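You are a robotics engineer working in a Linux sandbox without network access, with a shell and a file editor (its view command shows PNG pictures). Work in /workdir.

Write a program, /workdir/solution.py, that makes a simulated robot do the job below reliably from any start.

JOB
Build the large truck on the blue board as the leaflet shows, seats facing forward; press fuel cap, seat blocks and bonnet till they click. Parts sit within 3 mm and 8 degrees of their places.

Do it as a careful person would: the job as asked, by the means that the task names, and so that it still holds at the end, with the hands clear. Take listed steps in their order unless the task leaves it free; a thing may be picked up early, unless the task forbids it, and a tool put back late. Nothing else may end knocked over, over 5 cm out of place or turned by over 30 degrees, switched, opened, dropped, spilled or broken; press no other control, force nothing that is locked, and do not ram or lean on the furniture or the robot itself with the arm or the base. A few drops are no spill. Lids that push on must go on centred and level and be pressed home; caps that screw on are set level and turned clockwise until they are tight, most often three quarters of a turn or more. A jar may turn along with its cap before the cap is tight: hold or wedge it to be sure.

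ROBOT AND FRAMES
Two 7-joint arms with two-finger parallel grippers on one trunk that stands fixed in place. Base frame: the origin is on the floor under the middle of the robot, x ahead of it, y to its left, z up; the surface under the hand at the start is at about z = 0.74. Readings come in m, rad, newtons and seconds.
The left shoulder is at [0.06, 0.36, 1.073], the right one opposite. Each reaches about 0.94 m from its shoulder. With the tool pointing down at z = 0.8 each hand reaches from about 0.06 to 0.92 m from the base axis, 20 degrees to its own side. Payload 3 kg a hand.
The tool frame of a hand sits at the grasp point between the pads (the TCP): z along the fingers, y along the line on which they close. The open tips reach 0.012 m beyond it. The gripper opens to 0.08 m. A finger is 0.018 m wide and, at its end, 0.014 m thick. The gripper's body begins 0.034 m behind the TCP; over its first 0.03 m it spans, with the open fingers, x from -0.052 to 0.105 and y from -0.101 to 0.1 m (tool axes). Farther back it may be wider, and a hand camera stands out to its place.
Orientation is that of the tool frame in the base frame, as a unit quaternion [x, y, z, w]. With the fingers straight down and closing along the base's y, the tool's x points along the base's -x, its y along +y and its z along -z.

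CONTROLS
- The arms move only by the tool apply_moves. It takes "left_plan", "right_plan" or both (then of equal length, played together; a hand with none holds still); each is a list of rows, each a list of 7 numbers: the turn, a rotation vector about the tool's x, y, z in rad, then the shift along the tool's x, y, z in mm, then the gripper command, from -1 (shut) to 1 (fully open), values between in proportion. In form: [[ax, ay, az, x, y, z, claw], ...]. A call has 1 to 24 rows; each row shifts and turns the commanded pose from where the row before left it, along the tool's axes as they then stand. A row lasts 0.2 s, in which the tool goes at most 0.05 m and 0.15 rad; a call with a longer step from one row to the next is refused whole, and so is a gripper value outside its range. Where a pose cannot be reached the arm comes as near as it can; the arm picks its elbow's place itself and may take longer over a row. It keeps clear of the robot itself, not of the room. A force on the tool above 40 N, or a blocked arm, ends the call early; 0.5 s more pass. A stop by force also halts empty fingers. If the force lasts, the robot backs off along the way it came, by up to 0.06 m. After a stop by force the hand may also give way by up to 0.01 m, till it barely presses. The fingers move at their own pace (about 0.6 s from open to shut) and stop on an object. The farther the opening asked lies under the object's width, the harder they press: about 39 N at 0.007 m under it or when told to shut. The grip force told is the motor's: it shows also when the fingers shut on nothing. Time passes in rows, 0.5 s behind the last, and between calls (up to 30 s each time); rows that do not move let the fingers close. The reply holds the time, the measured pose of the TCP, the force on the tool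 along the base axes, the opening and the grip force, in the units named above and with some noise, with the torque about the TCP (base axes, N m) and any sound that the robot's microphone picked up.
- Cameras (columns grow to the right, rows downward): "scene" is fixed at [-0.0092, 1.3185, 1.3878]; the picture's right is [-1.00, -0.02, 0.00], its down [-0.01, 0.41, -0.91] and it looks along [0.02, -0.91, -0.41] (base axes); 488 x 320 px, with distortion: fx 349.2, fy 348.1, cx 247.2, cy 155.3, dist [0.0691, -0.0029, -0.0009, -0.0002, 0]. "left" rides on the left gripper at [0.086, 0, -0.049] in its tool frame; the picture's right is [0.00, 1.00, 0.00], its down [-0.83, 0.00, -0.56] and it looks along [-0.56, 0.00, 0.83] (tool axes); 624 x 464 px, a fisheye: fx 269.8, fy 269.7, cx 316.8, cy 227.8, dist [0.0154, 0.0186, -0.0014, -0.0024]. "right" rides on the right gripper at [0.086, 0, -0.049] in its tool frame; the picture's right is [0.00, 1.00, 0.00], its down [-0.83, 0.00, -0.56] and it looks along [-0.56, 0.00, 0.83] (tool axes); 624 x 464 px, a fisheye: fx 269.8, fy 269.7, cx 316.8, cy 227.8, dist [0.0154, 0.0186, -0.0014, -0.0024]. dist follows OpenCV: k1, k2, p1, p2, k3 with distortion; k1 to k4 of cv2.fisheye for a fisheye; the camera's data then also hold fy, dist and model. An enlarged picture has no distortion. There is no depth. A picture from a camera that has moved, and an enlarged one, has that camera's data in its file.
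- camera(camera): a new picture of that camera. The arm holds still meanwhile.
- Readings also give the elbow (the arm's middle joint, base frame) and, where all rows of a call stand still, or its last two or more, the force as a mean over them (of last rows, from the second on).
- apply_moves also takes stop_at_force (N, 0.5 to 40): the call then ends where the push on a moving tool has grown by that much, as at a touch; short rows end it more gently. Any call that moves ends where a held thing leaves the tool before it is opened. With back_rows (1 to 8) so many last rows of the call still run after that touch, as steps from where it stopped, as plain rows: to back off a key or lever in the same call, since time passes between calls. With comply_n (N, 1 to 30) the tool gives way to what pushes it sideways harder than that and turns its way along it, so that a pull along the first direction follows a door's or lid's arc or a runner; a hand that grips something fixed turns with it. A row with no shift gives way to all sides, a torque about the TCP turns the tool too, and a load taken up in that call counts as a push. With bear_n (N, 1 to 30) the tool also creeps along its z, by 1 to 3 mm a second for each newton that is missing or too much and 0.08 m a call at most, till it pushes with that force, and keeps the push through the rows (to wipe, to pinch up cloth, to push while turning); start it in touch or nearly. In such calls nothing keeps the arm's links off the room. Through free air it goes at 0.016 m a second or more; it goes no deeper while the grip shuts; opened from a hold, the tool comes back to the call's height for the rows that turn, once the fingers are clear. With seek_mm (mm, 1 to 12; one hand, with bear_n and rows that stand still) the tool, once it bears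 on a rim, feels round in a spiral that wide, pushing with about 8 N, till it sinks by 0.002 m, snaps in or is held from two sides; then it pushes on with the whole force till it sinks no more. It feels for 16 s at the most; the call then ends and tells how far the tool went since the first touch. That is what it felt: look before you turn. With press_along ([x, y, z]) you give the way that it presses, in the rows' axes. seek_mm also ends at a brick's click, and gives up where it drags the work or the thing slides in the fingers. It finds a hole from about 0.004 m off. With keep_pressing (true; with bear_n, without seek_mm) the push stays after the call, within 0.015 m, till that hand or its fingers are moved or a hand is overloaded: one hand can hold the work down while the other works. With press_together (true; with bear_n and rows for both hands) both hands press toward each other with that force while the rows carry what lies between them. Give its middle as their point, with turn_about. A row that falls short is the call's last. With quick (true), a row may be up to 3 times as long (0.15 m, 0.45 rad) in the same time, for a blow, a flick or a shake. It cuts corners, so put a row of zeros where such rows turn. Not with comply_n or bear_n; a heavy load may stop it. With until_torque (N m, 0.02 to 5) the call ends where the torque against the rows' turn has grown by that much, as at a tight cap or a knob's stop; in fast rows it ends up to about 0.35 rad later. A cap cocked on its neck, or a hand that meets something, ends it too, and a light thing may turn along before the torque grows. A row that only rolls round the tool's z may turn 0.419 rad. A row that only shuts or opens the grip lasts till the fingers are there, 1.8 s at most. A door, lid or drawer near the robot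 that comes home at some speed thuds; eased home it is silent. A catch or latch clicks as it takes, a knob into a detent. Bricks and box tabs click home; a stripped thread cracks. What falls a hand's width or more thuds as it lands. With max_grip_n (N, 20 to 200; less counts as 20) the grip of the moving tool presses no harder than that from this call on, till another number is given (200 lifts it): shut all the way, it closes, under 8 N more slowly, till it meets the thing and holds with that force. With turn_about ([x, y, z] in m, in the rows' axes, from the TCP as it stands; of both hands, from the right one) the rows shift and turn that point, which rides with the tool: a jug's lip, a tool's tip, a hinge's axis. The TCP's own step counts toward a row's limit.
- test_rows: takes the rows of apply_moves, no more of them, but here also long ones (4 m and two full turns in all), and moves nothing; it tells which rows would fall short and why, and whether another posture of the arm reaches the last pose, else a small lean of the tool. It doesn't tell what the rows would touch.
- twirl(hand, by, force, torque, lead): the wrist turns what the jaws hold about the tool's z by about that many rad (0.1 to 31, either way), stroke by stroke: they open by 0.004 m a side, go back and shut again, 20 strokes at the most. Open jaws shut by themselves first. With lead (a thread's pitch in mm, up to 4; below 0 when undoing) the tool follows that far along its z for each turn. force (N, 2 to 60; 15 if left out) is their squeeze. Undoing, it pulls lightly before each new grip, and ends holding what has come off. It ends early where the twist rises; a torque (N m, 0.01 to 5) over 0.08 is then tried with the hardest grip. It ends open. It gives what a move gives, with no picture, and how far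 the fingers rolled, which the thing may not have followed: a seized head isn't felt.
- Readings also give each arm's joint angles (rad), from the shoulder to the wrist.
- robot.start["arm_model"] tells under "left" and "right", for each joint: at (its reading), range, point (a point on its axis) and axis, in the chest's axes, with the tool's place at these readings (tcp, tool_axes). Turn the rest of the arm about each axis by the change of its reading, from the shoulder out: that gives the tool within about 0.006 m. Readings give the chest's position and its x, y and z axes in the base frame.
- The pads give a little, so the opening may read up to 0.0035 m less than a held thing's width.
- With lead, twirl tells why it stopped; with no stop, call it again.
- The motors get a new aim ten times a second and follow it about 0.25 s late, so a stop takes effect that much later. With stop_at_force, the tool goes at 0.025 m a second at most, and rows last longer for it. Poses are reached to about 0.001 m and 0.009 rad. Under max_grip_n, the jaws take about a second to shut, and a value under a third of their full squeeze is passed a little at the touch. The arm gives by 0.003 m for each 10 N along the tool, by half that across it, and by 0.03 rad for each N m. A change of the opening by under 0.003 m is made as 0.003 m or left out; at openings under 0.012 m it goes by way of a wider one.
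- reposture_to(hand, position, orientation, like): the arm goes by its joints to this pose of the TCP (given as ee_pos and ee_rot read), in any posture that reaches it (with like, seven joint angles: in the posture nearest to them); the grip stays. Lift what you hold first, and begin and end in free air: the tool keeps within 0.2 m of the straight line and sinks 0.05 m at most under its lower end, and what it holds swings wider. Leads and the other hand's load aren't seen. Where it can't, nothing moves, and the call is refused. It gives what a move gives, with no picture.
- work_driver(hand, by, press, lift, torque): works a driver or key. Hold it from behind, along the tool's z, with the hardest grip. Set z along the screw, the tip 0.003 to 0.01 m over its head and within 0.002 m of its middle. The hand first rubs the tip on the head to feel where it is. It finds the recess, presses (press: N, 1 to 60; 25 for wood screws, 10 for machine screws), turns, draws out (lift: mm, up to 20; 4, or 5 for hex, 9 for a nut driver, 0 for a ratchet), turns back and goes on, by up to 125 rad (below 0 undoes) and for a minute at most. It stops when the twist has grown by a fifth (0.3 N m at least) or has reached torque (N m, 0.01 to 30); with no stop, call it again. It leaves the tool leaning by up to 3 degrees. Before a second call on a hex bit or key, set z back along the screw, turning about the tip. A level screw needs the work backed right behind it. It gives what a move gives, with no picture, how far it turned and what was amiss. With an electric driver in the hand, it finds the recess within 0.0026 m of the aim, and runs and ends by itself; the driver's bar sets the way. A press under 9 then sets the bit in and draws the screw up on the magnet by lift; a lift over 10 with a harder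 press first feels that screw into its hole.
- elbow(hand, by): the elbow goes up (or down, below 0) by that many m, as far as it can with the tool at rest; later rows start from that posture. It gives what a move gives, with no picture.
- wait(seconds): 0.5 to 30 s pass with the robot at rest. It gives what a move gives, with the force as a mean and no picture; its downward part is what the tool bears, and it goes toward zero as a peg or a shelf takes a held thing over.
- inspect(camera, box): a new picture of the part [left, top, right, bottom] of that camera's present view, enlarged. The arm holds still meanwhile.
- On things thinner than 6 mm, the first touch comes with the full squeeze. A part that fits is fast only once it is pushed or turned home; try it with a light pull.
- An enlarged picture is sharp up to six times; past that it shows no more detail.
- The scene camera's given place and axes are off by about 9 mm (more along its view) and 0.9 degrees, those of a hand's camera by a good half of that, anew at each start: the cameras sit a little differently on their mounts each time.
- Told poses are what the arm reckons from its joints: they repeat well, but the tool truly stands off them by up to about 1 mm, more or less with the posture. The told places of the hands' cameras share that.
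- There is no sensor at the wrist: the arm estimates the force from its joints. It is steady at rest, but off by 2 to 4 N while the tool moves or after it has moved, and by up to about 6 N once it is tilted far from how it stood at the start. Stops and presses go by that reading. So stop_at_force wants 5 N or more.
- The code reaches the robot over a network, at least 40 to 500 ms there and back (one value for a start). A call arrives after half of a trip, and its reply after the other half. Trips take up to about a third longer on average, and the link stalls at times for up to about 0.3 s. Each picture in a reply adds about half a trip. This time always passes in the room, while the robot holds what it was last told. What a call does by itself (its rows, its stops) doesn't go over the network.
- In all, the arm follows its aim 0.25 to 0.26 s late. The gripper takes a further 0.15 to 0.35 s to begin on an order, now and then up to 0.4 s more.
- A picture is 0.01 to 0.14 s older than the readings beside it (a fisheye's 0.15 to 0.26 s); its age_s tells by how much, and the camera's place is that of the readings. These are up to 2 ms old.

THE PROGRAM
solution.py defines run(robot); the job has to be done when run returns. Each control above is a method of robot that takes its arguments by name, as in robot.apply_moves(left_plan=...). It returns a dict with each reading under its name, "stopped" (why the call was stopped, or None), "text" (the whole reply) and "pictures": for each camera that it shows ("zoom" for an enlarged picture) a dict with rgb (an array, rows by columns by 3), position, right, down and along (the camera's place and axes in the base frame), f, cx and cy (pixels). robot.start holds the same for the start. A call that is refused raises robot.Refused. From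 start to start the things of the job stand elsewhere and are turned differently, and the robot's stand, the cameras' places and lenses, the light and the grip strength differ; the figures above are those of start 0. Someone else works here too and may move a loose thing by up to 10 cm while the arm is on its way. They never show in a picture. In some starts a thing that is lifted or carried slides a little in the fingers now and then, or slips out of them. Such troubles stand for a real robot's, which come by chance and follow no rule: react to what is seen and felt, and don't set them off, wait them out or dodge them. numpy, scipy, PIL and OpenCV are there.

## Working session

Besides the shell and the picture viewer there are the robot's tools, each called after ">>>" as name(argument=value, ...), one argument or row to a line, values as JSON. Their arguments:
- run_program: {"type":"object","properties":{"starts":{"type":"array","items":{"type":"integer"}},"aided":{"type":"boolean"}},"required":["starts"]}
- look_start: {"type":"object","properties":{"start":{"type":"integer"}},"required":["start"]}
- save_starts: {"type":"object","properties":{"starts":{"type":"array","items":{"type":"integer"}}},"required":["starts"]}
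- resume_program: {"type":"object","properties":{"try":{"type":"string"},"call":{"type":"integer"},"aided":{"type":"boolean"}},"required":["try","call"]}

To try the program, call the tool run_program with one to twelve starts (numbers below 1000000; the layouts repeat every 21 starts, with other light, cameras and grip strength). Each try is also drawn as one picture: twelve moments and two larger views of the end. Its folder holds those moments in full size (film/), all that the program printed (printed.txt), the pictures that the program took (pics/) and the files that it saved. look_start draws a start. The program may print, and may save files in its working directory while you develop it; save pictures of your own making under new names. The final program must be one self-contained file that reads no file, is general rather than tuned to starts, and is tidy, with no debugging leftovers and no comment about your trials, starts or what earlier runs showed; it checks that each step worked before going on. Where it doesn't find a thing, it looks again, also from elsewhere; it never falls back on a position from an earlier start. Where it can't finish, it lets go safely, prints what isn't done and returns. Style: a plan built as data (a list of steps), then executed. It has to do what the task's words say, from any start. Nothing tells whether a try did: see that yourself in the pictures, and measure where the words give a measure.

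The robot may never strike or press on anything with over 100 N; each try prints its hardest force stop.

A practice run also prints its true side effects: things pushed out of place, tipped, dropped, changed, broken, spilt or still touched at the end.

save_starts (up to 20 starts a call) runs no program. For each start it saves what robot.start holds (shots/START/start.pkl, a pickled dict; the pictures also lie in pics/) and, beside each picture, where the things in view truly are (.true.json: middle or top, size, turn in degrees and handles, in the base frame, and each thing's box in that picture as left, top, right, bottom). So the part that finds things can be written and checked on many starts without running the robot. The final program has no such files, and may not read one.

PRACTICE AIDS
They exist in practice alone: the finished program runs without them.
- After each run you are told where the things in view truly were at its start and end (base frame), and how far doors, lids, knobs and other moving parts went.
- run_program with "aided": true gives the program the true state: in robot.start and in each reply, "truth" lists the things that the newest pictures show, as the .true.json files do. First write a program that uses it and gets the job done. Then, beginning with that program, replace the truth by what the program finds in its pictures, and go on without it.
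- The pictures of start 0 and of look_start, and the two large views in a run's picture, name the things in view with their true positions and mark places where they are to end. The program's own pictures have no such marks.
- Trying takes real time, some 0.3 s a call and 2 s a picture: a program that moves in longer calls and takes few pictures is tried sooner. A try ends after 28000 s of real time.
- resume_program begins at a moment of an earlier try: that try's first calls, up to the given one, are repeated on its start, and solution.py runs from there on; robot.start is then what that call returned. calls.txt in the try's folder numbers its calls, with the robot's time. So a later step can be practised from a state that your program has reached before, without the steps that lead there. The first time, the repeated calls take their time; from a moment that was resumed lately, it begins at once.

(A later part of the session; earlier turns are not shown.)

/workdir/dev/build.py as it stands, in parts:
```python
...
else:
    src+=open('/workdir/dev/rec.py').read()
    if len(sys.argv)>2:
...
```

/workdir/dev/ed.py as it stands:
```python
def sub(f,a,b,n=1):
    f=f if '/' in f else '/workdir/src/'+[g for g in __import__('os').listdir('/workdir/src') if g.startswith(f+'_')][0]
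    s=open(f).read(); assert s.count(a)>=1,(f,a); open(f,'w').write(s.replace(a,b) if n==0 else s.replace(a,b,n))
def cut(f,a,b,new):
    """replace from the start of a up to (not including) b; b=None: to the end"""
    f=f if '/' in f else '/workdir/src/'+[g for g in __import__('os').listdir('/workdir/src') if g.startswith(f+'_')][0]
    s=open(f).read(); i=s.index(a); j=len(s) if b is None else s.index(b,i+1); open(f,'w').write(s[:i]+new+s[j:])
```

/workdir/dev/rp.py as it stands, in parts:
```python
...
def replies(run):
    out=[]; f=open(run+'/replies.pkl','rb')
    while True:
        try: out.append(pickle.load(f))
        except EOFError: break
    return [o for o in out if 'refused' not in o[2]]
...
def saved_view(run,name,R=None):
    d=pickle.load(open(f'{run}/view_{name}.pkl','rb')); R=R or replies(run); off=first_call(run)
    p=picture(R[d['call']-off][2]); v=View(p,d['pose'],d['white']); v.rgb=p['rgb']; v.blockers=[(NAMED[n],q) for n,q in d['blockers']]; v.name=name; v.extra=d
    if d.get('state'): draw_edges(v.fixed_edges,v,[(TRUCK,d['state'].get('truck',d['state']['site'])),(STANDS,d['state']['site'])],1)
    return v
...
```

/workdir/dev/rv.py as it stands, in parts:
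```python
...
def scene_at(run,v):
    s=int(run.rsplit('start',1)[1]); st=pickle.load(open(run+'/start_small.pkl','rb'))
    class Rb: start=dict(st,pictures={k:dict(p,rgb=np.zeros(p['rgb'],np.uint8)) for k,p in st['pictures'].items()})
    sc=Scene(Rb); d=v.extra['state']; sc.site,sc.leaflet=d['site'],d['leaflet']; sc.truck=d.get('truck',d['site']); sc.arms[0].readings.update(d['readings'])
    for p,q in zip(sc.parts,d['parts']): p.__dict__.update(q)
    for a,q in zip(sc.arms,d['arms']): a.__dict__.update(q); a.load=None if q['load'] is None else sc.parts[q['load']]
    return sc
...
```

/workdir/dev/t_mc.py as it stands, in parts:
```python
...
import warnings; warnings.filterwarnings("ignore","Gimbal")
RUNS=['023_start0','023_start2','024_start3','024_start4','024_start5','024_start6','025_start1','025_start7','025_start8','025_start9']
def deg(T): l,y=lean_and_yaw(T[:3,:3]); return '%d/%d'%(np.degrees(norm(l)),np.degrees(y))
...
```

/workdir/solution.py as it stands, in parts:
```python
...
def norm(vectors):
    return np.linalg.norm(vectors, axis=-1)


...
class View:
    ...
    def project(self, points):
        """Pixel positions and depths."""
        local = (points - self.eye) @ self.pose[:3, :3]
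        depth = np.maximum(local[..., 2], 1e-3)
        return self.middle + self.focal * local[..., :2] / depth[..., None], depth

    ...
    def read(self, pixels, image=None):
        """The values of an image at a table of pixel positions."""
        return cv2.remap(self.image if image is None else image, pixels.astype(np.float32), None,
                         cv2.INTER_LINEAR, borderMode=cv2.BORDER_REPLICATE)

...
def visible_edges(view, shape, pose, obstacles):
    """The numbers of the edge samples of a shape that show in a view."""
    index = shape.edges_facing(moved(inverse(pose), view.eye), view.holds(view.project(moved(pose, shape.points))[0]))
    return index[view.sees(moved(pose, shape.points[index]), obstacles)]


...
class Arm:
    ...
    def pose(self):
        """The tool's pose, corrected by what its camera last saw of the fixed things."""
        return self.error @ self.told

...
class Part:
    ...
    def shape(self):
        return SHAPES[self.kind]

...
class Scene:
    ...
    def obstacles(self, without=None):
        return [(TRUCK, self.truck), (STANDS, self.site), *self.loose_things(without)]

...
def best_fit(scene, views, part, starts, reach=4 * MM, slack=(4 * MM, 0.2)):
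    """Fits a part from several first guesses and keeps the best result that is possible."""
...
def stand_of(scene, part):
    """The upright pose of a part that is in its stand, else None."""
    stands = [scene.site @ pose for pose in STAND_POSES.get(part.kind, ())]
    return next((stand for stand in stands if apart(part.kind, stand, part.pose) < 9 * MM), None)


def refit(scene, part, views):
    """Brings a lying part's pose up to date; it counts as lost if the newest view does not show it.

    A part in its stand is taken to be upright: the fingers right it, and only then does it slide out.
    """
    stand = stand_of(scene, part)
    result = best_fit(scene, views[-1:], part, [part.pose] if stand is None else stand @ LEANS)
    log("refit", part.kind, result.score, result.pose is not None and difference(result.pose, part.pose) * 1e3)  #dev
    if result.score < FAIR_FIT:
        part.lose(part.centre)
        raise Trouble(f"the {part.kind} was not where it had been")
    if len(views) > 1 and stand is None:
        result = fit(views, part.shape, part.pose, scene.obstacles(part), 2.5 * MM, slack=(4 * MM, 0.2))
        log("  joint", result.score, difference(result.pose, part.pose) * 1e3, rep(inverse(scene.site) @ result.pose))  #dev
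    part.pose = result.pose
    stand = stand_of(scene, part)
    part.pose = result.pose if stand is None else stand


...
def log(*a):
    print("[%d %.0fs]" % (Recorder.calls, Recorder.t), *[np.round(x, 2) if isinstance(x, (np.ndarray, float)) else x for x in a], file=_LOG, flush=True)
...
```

>>> resume_program(
  try="025_start7",
  call=217,
)

```text
start 7: the program ran to its end; ended at 1142 s after 184 calls; force stops 0; side effects: none; picture: runs/027_start7/film.png
truly, at the start (base frame, m): black dashboard middle [0.588, 0.142, 0.772], turned -172.0 degrees; green truck seat middle [0.364, -0.139, 0.76], turned -71.0 degrees; green truck seat middle [0.383, 0.262, 0.768], turned -106.0 degrees; green truck seat middle [0.273, -0.184, 0.765], turned 69.0 degrees; green truck seat middle [0.417, -0.279, 0.767], turned 15.0 degrees; grey engine block middle [0.608, -0.36, 0.752], turned 96.0 degrees; truck windscreen middle [0.355, 0.297, 0.773], turned -90.0 degrees; cab back panel middle [0.355, 0.209, 0.774], turned -90.0 degrees; cab door panel middle [0.55, 0.27, 0.781], turned -90.0 degrees; cab door panel middle [0.55, 0.16, 0.781], turned -90.0 degrees; cab door panel middle [0.485, 0.27, 0.781], turned -90.0 degrees; cab door panel middle [0.485, 0.16, 0.781], turned -90.0 degrees; cab roof middle [0.346, -0.468, 0.756], turned -73.0 degrees; large spare tyre middle [0.557, -0.451, 0.755], turned 110.0 degrees; red fuel cap middle [0.251, -0.323, 0.747], turned -137.0 degrees; slotted seat block middle [0.381, -0.347, 0.754], turned -179.0 degrees
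truly, at the end (base frame, m): black dashboard middle [0.465, -0.129, 0.804], turned -90.0 degrees; green truck seat middle [0.37, -0.173, 0.76], turned 165.0 degrees; green truck seat middle [0.383, 0.262, 0.768], turned -106.0 degrees; green truck seat middle [0.492, -0.047, 0.813], turned -90.0 degrees; green truck seat middle [0.405, -0.283, 0.76], turned -167.0 degrees; grey engine block middle [0.608, -0.36, 0.752], turned 96.0 degrees; truck windscreen middle [0.355, 0.297, 0.773], turned -90.0 degrees; cab back panel middle [0.355, 0.209, 0.774], turned -90.0 degrees; cab door panel middle [0.55, 0.27, 0.781], turned -90.0 degrees; cab door panel middle [0.55, 0.16, 0.781], turned -90.0 degrees; cab door panel middle [0.485, 0.27, 0.781], turned -90.0 degrees; cab door panel middle [0.485, 0.16, 0.781], turned -90.0 degrees; cab roof middle [0.346, -0.468, 0.756], turned -73.0 degrees; large spare tyre middle [0.557, -0.451, 0.755], turned 110.0 degrees; red fuel cap middle [0.413, 0.003, 0.818], turned -123.0 degrees; slotted seat block middle [0.436, -0.047, 0.786], turned -89.0 degrees
seat: the seat was not where it had been
seat: the seat was not where it had been
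7 built, t 1142 real 586 cpu 189
```

```bash
cd /workdir; grep -a "STEP\|push\|identify\|Trouble\|move\|aside\|CHECK\|joint\|refit" runs/027_start7/log.txt | cut -c1-170 | head -50
```

```text
[217 0s] === STEP 5 dashboard
[219 580s] refit dashboard 0.46 [-0.42 -1.35 -1.15 -0.41  9.76 -1.57]
[221 587s] refit dashboard 0.41 [-0.02  1.33  0.78  2.35  6.79 -0.21]
[221 587s]   joint 0.42 [-0.1   1.35  0.55  5.2   3.79 -2.25] [-226.5   115.39   -0.48  -82.48   -0.31   -0.27]
[221 587s] best push 6.11
[221 587s] push dashboard left [-288.07  108.81   45.3    97.51    0.    180.  ] [  5.51 -42.49   0.  ]
[237 630s] identify dashboard True 0.37 [-189.69  121.39    0.55  -82.28    0.28   -0.23]
[239 650s] refit dashboard 0.43 [-0.53 -0.74 -1.31 -7.33  9.6   0.98]
[241 657s] refit dashboard 0.36 [-0.42  0.87  0.19  4.29  4.24 -2.69]
[241 657s]   joint 0.37 [-0.08  0.85  0.53  2.26  2.74 -1.3 ] [-189.79  120.78   -0.23  -82.3    -0.46   -0.04]
[241 657s] move 4.41 [('right', 16, array([ -1.,   0.,  48.,  90.,   0., 180.]))]
[248 677s] refit dashboard 0.48 [ 0.07  0.07 -0.07  2.23 -9.76 -0.73]
[248 677s]   joint 0.39 [-0.04  0.05 -0.25  1.8  -3.47 -1.27] [-189.84  120.73   -0.48  -82.37   -0.25   -0.12]
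[270 729s] CHECK dashboard 0.32 0.32 611 [ 0.33  0.15 -0.17 -4.02 -1.04  0.29]
[270 729s] === STEP 6 seat
[273 740s] refit seat 0.59 [-0.19 -0.22  0.25 -4.81 -9.95 -0.19]
[275 746s] refit seat 0.64 [ 0.34  0.13 -1.17  5.3   9.59 -0.65]
[275 746s]   joint 0.6 [ 0.    0.07  0.01 -2.09  5.92 -1.31] [ 71.41 -97.59  15.01 -77.63 -89.87  87.28]
[275 746s] best push 6.54
[275 746s] push seat left [  43.28 -105.51   31.9    99.64  -15.    180.  ] [  4.05 -24.17   0.  ]
[296 806s] identify seat True 0.48 [ 88.3  -94.65  14.89 -74.92 -89.95  84.32]
[298 827s] refit seat 0.58 [-0.1   0.3  -0.15 13.43 -0.45  0.54]
[301 834s] refit seat 0.63 [-0.07 -0.3  -0.34 -8.75 -2.42 -0.36]
[301 834s]   joint 0.6 [  0.01  -0.29   0.16 -10.57  -3.    -0.83] [ 88.29 -94.73  14.9  -53.98 -89.7   63.36]
[301 834s] best push 6.67
[301 834s] push seat left [  58.14 -102.84   31.76   99.39  -15.    180.  ] [  4.27 -26.18   0.  ]
[322 891s] identify seat True 0.47 [105.85 -91.9   14.93  80.8  -89.95 -71.68]
[325 916s] refit seat 0.53 [ -1.62  -0.77  -2.2    6.54 -29.31 -12.01]
[327 922s] refit seat 0.35 [  1.85   3.    -1.77  93.89 -20.22   2.41]
[327 922s]   joint 0.37 [ 1.06  0.13  0.69  4.51 -2.03 -3.92] [-336.85  -85.34    8.81  -15.98  -34.61    0.45]
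[327 922s] move 11.3 [('right', 32, array([ -1.,   0.,  16.,  -0.,  60., 180.])), ('left', 32, array([-16.,   0.,  38.,   0., -30., 180.]))]
[333 942s] refit seat 0.0 False
[333 942s] Trouble the seat was not where it had been 
[344 969s] identify seat True 0.26 [-338.15  -84.76    8.4   -15.56  -34.08    0.14]
[347 992s] refit seat 0.03 [  1.    -1.66  -0.02 -17.47 -54.85  18.43]
[347 992s] Trouble the seat was not where it had been 
[355 1008s] identify seat True 0.49 [192.53 -42.57  14.97 -22.78 -89.89 128.42]
[357 1032s] refit seat 0.58 [-0.36 -0.08 -0.02  0.34  1.92  4.35]
[359 1038s] refit seat 0.46 [ 0.4  -0.19 -0.87 -4.65 -0.9  -4.99]
[359 1038s]   joint 0.51 [ 0.21  0.03  0.12  2.28 -0.86 -3.54] [  83.27 -185.59   14.01  158.58  -68.88    0.3 ]
[359 1038s] move 5.03 [('left', 32, array([  5.,   0.,   7.,  -0.,  60., 180.])), ('right', 32, array([-12.,   0.,  30.,   0., -30., 180.]))]
[366 1061s] refit seat 0.5 [ 0.25  0.22  0.2   2.28  0.48 -1.03]
[366 1061s]   joint 0.5 [ 0.06 -0.01 -0.03 -0.46 -0.42 -0.77] [  83.27 -185.53   13.98  158.62  -68.86    0.21]
[401 1142s] CHECK seat 0.34 0.34 777 [ 0.18 -0.16 -0.04 -1.97 -2.55 -2.94]
```

```bash
cd /workdir; export OMP_NUM_THREADS=1 OPENBLAS_NUM_THREADS=1; python3 dev/rv.py 027_start7 325 327 333 347
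```

```text
(no output)
```

View /tmp/a.png

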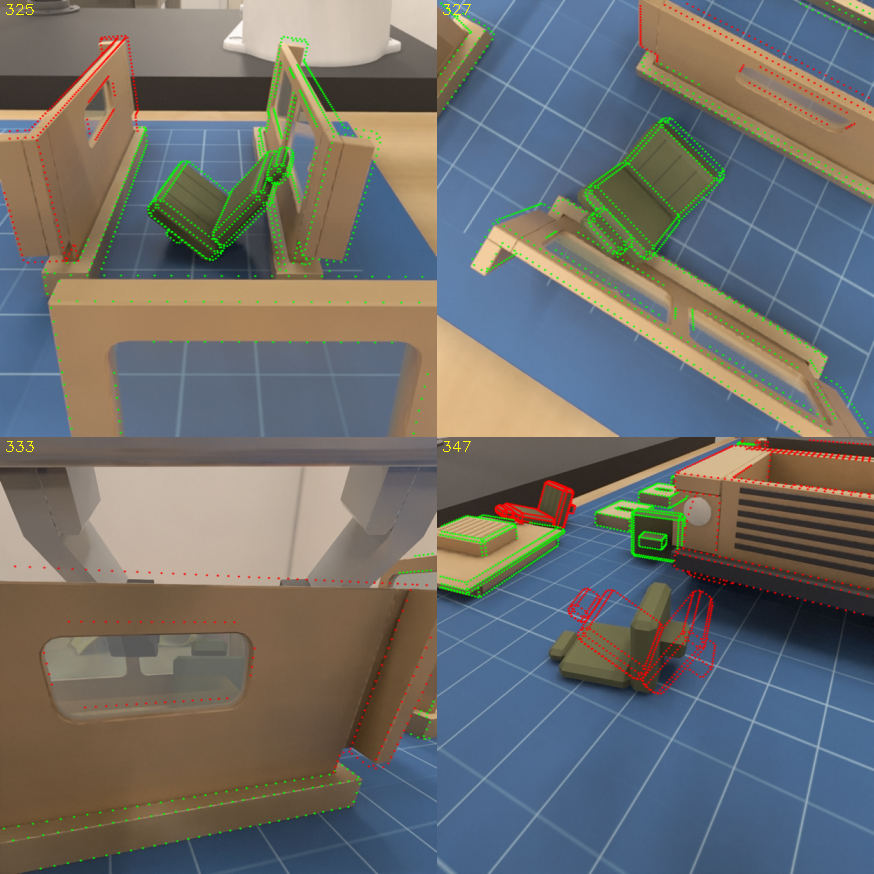

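```bash
cd /workdir; export OMP_NUM_THREADS=1 OPENBLAS_NUM_THREADS=1; PYTHONPATH=dev python3 - <<'E'
from ed import *
sub('i','''    """Brings a lying part's pose up to date; it counts as lost if the newest view does not show it.
''','''    """Brings a lying part's pose up to date; it counts as lost if the newest view should show it and does not.
''')
sub('i','''    stand = stand_of(scene, part)
    result = best_fit(scene, views[-1:]''','''    if len(visible_edges(views[-1], part.shape, part.pose, scene.obstacles(part))) < 0.15 * len(part.shape.points):
        log("HIDDEN", part.kind)  #dev
        return
    stand = stand_of(scene, part)
    result = best_fit(scene, views[-1:]''')
E
cat src/f_setup.py; python3 dev/build.py final; awk 'length>120' solution.py | wc -l; awk 'length>130' solution.py | wc -l; cat > /tmp/vis.py <<'E'
import sys; sys.path.insert(0,'/workdir/dev')
from rv import *
import re
for r in ('025_start9','024_start6'):
    run='runs/'+r; R=replies(run); out={}
    for l in open(run+'/log.txt'):
        m=re.match(r'\[(\d+) \d+s\] refit (.*?) ([\d.]+) ',l)
        if m and os.path.exists(f'{run}/view_{m[1]}.pkl'):
            v=saved_view(run,m[1],R); sc=scene_at(run,v); ax=v.pose[:3,2]
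            ps=[p for p in sc.parts if p.kind==m[2] and p.pose is not None and not p.built]
            if not ps: continue
            p=min(ps,key=lambda p:norm(v.project(p.centre)[0]-v.size/2))
            out.setdefault(m[2],[]).append(round(len(visible_edges(v,p.shape,p.pose,sc.obstacles(p)))/len(p.shape.points),2))
    print(r,{k:sorted(x)[:4] for k,x in out.items()})
E
python3 /tmp/vis.py
```

```text
# ---------------------------------------------------------------- finding the board and trimming the cameras

NOMINAL_BOARD_HEIGHT = 0.745


def board_rim(margin):
    """Points all round the board, a margin in millimetres outside its edge, in the truck's frame."""
    (x0, x1), (y0, y1) = BOARD_X, BOARD_Y
    points = [(x, y, 0) for x in np.linspace(x0 + 15, x1 - 15, 40) for y in (y0 - margin, y1 + margin)]
    points += [(x, y, 0) for y in np.linspace(y0 + 15, y1 - 15, 30) for x in (x0 - margin, x1 + margin)]
    return np.array(points) * MM


def find_board(scene):
    """Finds the site roughly, as the place where the blue ends all round."""
    for reach, height in ((0.42, 1.12), (0.34, 1.2), (0.5, 1.2)):
        for arm in scene.arms:
            goal = frame((reach, 0.27 * arm.side, height), pointing(0, 15))
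            arm.follow(arm.line(arm.pose, shifted(arm.pose, 0.03 * UP)) + arm.line(shifted(arm.pose, 0.03 * UP), goal) + [goal] * 2)
        pictures = [arm.robot.camera(camera=arm.hand)["pictures"][arm.hand] for arm in scene.arms]

        def contrast(sites, margin):
            total = 0
            for arm, picture in zip(scene.arms, pictures):
                colour = cv2.GaussianBlur(np.log(picture["rgb"].astype(np.float32) + 10), (0, 0), 1)
                blue = np.clip((colour[..., 2] - colour[..., 0] - 0.1) / 0.35, 0, 1)
                inner, outer = (cv2.remap(blue, arm.fisheye(moved(sites, board_rim(m)), camera_pose(picture)).astype(np.float32),
                                          None, cv2.INTER_LINEAR) for m in (-margin, margin))
                total = total + (inner * (1 - outer)).mean(1) / 2
            return total

        site = at(550, 0, NOMINAL_BOARD_HEIGHT / MM, yaw=-90)
        for step, count in ((12, 27), (2, 10)):
            grid = np.arange(-count, count + 1) * step * MM
            sites = shifted(site, np.array([(x, y, 0) for x in grid for y in grid]))
            scores = contrast(sites, max(step, 6))
            site = sites[scores.argmax()]
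        if scores.max() > 0.15:
            return site
    raise Trouble("the blue board was not found")


def lock_on(view, site):
    """Registers a view of the truck whose pose may be a centimetre or two off; returns how well it fits."""
    start, results = view.pose, [(0.0, view.pose)]
    for shift in likely_shifts(view, site, [], 18 * MM):
        view.pose = shifted(start, -shift)
        results.append((register(view, site, site, [], 5 * MM, (0.01, 0.02), view.eye).score, view.pose))
    score, view.pose = max(results, key=lambda result: result[0])
    return score


def wood_colour(view, site):
    """The colour that the truck's top has in a view, without its brightness."""
    points = moved(site, TRUCK.skin[(TRUCK.skin_normals[:, 2] > 0.99) & (TRUCK.skin[:, 2] > 60 * MM)])
    colour = np.median(view.read(view.project(points[view.sees(points, [])])[0][None])[0], 0)
    return colour - colour.mean()


def calibrate(scene):
    """Looks at the truck from several sides to learn the site and how the cameras sit on the hands."""
    scene.site = scene.truck = find_board(scene)
    sightings, centre = [], moved(scene.site, np.array([0, 0, 0.04]))
    for number, arm in enumerate(scene.arms):
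        scene.park(arm.other)
        colours = []
        for yaw, pitch in ((20, -15), (-30, 25), (-100, -15), (-165, 15), (-120, 5), (-60, 0), (0, 0)):
            rotation = pointing(yaw * arm.side, pitch)
            pose = arm.camera_at(centre - 0.27 * rotation @ unit(np.array([-0.42, 0, 1])), rotation)
            if len(colours) >= 4 or arm.solve(pose[None])[1][0] > 2.5:
                continue
            try:
                scene.travel(arm, pose)
            except Trouble:
                continue
            view = arm.picture(moved(scene.site, TRUCK.corners))
            told = view.pose
            if lock_on(view, scene.site) > 0.2:
                sightings.append((number, told, view.pose))
                colours.append(wood_colour(view, scene.site))
        if len(colours) < 2:
            raise Trouble(f"the {arm.hand} camera does not make out the truck")
        arm.white = np.median(colours, 0)

    def corrections(values):
        mounts = [nudge(values[k:k + 6], np.zeros(3)) for k in (0, 6)]
        return mounts, nudge(np.r_[values[12:15], 0, 0, values[15]], centre)

    def misfit(values):
        mounts, site = corrections(values)
        misses = [difference(site @ seen, told @ mounts[number]) for number, told, seen in sightings]
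        return np.r_[np.ravel(misses / np.repeat([0.7 * MM, 0.002], 3)), values[:12] / np.tile(np.repeat([5 * MM, 0.01], 3), 2)]

    mounts, site = corrections(least_squares(misfit, np.zeros(16), loss="soft_l1").x)
    scene.site = scene.truck = site @ scene.site
    for arm, mount in zip(scene.arms, mounts):
        arm.mount_error = mount
2392 lines
45
12
025_start9 {'fuel cap': [0.17, 0.17, 0.21, 0.21], 'seat block': [0.28, 0.28, 0.32, 0.4], 'dashboard': [0.38, 0.4, 0.49], 'seat': [0.26, 0.27, 0.35, 0.37], 'engine': [0.51, 0.51, 0.51, 0.56], 'bonnet': [0.48, 0.48, 0.51], 'back panel': [0.33, 0.51], 'windscreen': [0.23, 0.41, 0.42, 0.5], 'door': [0.21, 0.33, 0.34, 0.34]}
024_start6 {'fuel cap': [0.17, 0.21, 0.22], 'seat block': [0.34, 0.35, 0.43, 0.43], 'dashboard': [0.36, 0.36, 0.37], 'seat': [0.3, 0.37, 0.4, 0.4], 'engine': [0.56, 0.59, 0.6], 'bonnet': [0.51, 0.52, 0.57], 'back panel': [0.29, 0.41], 'windscreen': [0.23, 0.56], 'door': [0.34, 0.34, 0.34, 0.34], 'roof': [0.55, 0.6, 0.66], 'spare tyre': [0.35, 0.35, 0.36]}
```

```bash
cd /workdir; sed -i 's/< 0.15 \* len(part.shape.points):/< 0.1 * len(part.shape.points):/' src/i_skills.py; for f in src/*.py; do awk -v f=${f:4:1} 'length>120 && !/#dev$/ {print f":"FNR":"$0}' $f; done; cat > dev/lint.py <<'E'
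import ast,collections,re
s=open('/workdir/solution.py').read(); t=ast.parse(s); uses=collections.Counter(re.findall(r'[A-Za-z_]\w*',s))
print('once:',[n for n in {x.name for x in ast.walk(t) if isinstance(x,(ast.FunctionDef,ast.ClassDef))}|{x.id for x in ast.walk(t) if isinstance(x,ast.Name) and isinstance(x.ctx,ast.Store)}|{x.attr for x in ast.walk(t) if isinstance(x,ast.Attribute) and isinstance(x.ctx,ast.Store)}|{a.name for x in ast.walk(t) if isinstance(x,(ast.Import,ast.ImportFrom)) for a in x.names} if uses[n]==1])
import builtins
top={x.name for x in t.body if isinstance(x,(ast.FunctionDef,ast.ClassDef))}|{n.id for x in t.body if isinstance(x,ast.Assign) for n in ast.walk(x) if isinstance(n,ast.Name) and isinstance(n.ctx,ast.Store)}|{a.asname or a.name for x in t.body if isinstance(x,(ast.Import,ast.ImportFrom)) for a in x.names}|set(dir(builtins))
for f in [y for x in t.body for y in ([x] if isinstance(x,ast.FunctionDef) else x.body if isinstance(x,ast.ClassDef) else []) if isinstance(y,ast.FunctionDef)]:
    st={n.id for n in ast.walk(f) if isinstance(n,ast.Name) and isinstance(n.ctx,ast.Store)}|{a.arg for a in ast.walk(f) if isinstance(a,ast.arg)}|{h.name for h in ast.walk(f) if isinstance(h,(ast.ExceptHandler,ast.FunctionDef)) and h.name and h is not f}
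    ld={n.id for n in ast.walk(f) if isinstance(n,ast.Name) and isinstance(n.ctx,ast.Load)}
    if st-ld-{'_','self'}: print(f.name,'unused',st-ld-{'_','self'})
    if ld-st-top: print(f.name,'UNDEFINED',ld-st-top)
E
python3 dev/build.py final; python3 dev/lint.py
```

```text
c:147:                found.append((index, Matches(view, moved(pose, shape.points[index]), tangents, 2.5 * width, shape.colour)))
c:163:    weights = 1 - 0.9 * np.concatenate([matches.view.read(matches.pixels[None], matches.view.fixed_edges)[0] for _, matches in found])
c:266:        results += [registered(shift) for shift in likely_shifts(view, truck, obstacles, reach) if norm(shift) > 0.7 * MM]
d:138:            wish = 0.3 * (np.clip(joints, low + 0.3, high - 0.3) - joints) + (POSTURE - joints) * [0, 0, 0.3, 0, 0, 0, 0]
d:216:        poses = self.line(self.pose, goal, step) if via is None else self.line(self.pose, via, step) + self.line(via, goal, step)
e:22:                np.maximum(window, top[low[0] - start[0]:high[0] - start[0], low[1] - start[1]:high[1] - start[1]], window)
e:31:        x, y = (np.clip((points[..., k] / MM + 0.5).astype(int) - self.first[k] - (points[..., k] < 0), 0, self.SIZE[k] - 1)
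e:73:    BALL = LINK_RADIUS * np.vstack([np.eye(3), -np.eye(3), unit(np.array(list(itertools.product(SIDES, SIDES, [-1.0]))))])
e:101:        return possible if self.leaflet is None else possible & (LEAFLET.distance(moved(inverse(self.leaflet), points)) > 0)
e:154:            checked = np.array([pose for a, b in zip([first, *across], across) for pose in [a, *arm.line(a, b, 15 * MM)]])
f:21:            arm.follow(arm.line(arm.pose, shifted(arm.pose, 0.03 * UP)) + arm.line(shifted(arm.pose, 0.03 * UP), goal) + [goal] * 2)
f:29:                inner, outer = (cv2.remap(blue, arm.fisheye(moved(sites, board_rim(m)), camera_pose(picture)).astype(np.float32),
f:94:        return np.r_[np.ravel(misses / np.repeat([0.7 * MM, 0.002], 3)), values[:12] / np.tile(np.repeat([5 * MM, 0.01], 3), 2)]
g:129:    busy = cv2.blur(volume[np.median(samples[..., 0]).astype(int) + 1].max(-1).astype(np.float32), (2 * border, 2 * border))
g:149:              for other, place in [(BOARD, scene.site), (LEAFLET, scene.leaflet), *scene.obstacles(without)] if place is not None]
g:155:    return scene.leaflet is not None and LEAFLET.distance(moved(inverse(scene.leaflet) @ pose, shape.corners)).min() < 6 * MM
g:161:    twins = [other.pose for other in scene.parts if other.kind == part.kind and other is not part and other.pose is not None]
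g:164:        near = sorted((view for view in views if view.holds(view.project(centre)[0], -40)), key=lambda view: norm(view.eye - centre))
g:166:        result.score *= min(1.0, result.count / (0.25 * len(shape.points))) * max(0, 1 - 5 * overlap(scene, shape, result.pose, part))
g:184:                                 np.array([(x, y, TABLE_LEVEL) for x in range(-400, 401, 10) for y in range(135, 340, 3)]) * MM)
g:188:        cells = ((moved(poses, np.array([(x, y, 0) for x in xs]) * MM)[..., :2] - low) / CELL + 0.5).astype(int).clip(0, size - 1)
g:257:        return 5 * (1 - relief.shows(points, eyes).mean(1)) + 8 * np.maximum(0, sight @ unlike - 0.5) + 6 * (sight[:, 2] - 0.85) ** 2
h:25:                cost = (4 / norm(touch.std(0))) ** 2 + ((touch[:, 0].mean() - x) / 6) ** 2 + (5 / (tip - touch[:, 1].min())) ** 2
h:32:    """The tool's poses on a part that give a firm hold; for each the width held, a cost and the number of its rotation."""
h:123:                fits[fits] = shape.distance(moved(inverse(pose) @ backed(poses[fits], coming), points[fits])).min(1) > margin
h:133:    centres = moved(scene.site, np.array([(x, y, z) for x, y in ((0, -110), (230, -30), (-200, -30), (0, 60)) for z in (150, 200)]) * MM)
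h:135:    costs = 8 * (meetings[:, 2, 3] - scene.site[2, 3]) + 2 * (relief.height(meetings[:, :3, 3]) > scene.site[2, 3] + 0.025)
h:204:    """The best grip for just lifting a part, with the fingers askew if there is no other room; None if there is none."""
h:210:            extras = np.tan(np.radians([abs(yaw), abs(roll)])) @ [21 * MM, 26 * MM] + widths[steep] * (1 / skew[1, 1] - 1)
h:212:            totals = np.where(openings < FULL_OPENING, penalty + costs[steep] + stance_costs(relief, tools, openings), np.inf)
h:231:        shifts = shifts[np.logical_and.accumulate(blocked < blocked[0] + 0.004) & (outside < max(5 * MM, outside[0]))][2:]
h:232:        totals = [(costs[steep] + stance_costs(relief, shifted(part.pose, shift) @ poses[steep], openings)).min() + 20 * norm(shift)
h:248:    facing, aside = unit(patch @ normals * [1, 1, 0]) @ -direction, (patch @ points - points.mean(0)) @ np.cross(UP, direction)
h:257:    tips = np.array([(*body.mean(0)[:2], level) for level in np.arange(floor + 2 * MM, max(top - 3 * MM, floor + 3 * MM), 4 * MM)])
h:260:        rotations = np.array([pointing(heading + yaw, pitch) for yaw in range(0, 360, 90) for pitch in (0, -15, 15, -30, 30)])
h:264:        firsts = shifted(middles, backs[np.argmax([whole.room(moved(shifted(middles, back), fingers)) >= 2 for back in backs], 0)])
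h:269:        totals += np.max([stance_costs(rest, shifted(firsts, share * ways), 0 * totals) for share in np.linspace(0, 1, 6)], 0)
h:283:    low, tall = (cv2.distanceTransform((relief.heights < floor + level).astype(np.uint8), cv2.DIST_L2, 3).ravel()[relief.cells(spots)]
i:38:        pose = shifted(pose, (moved(part.pose, shape.corners)[:, 2].min() - moved(pose, shape.corners)[:, 2].min()) * UP)
i:68:            arm.load, arm.hold, arm.width, part.pose = part, inverse(grip.grasp @ nudge(slip, np.zeros(3))), grip.width, None
i:133:    """Lifts a part that is hard to get at into the open; else moves a neighbour that is in its way, or pushes it out."""
i:142:    neighbours = sorted((other for other in neighbours if any_grip(scene, other)), key=lambda other: norm(other.centre - part.centre))
i:168:        slid = max((fit(views, part.shape, arm.pose @ slide @ arm.hold, obstacles, 4 * MM, slack / 9) for slide in SLIDES),
i:219:    if apart(part.kind, giver.arm.hold, inverse(giver.grasp)) > 2.5 * MM and not share_part(held, taker.grasp[None], np.array([taker.width])):
i:236:    points = moved(shifted(target @ inverse(arm.hold), heights[:, None] * UP), np.vstack([scene.hand_points(arm), skin]))
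2392 lines
once: ['field', 'numpy']
choose unused {'depth'}
swing_to unused {'trouble'}
take_vantage unused {'trouble'}
views_from_above unused {'trouble'}
```

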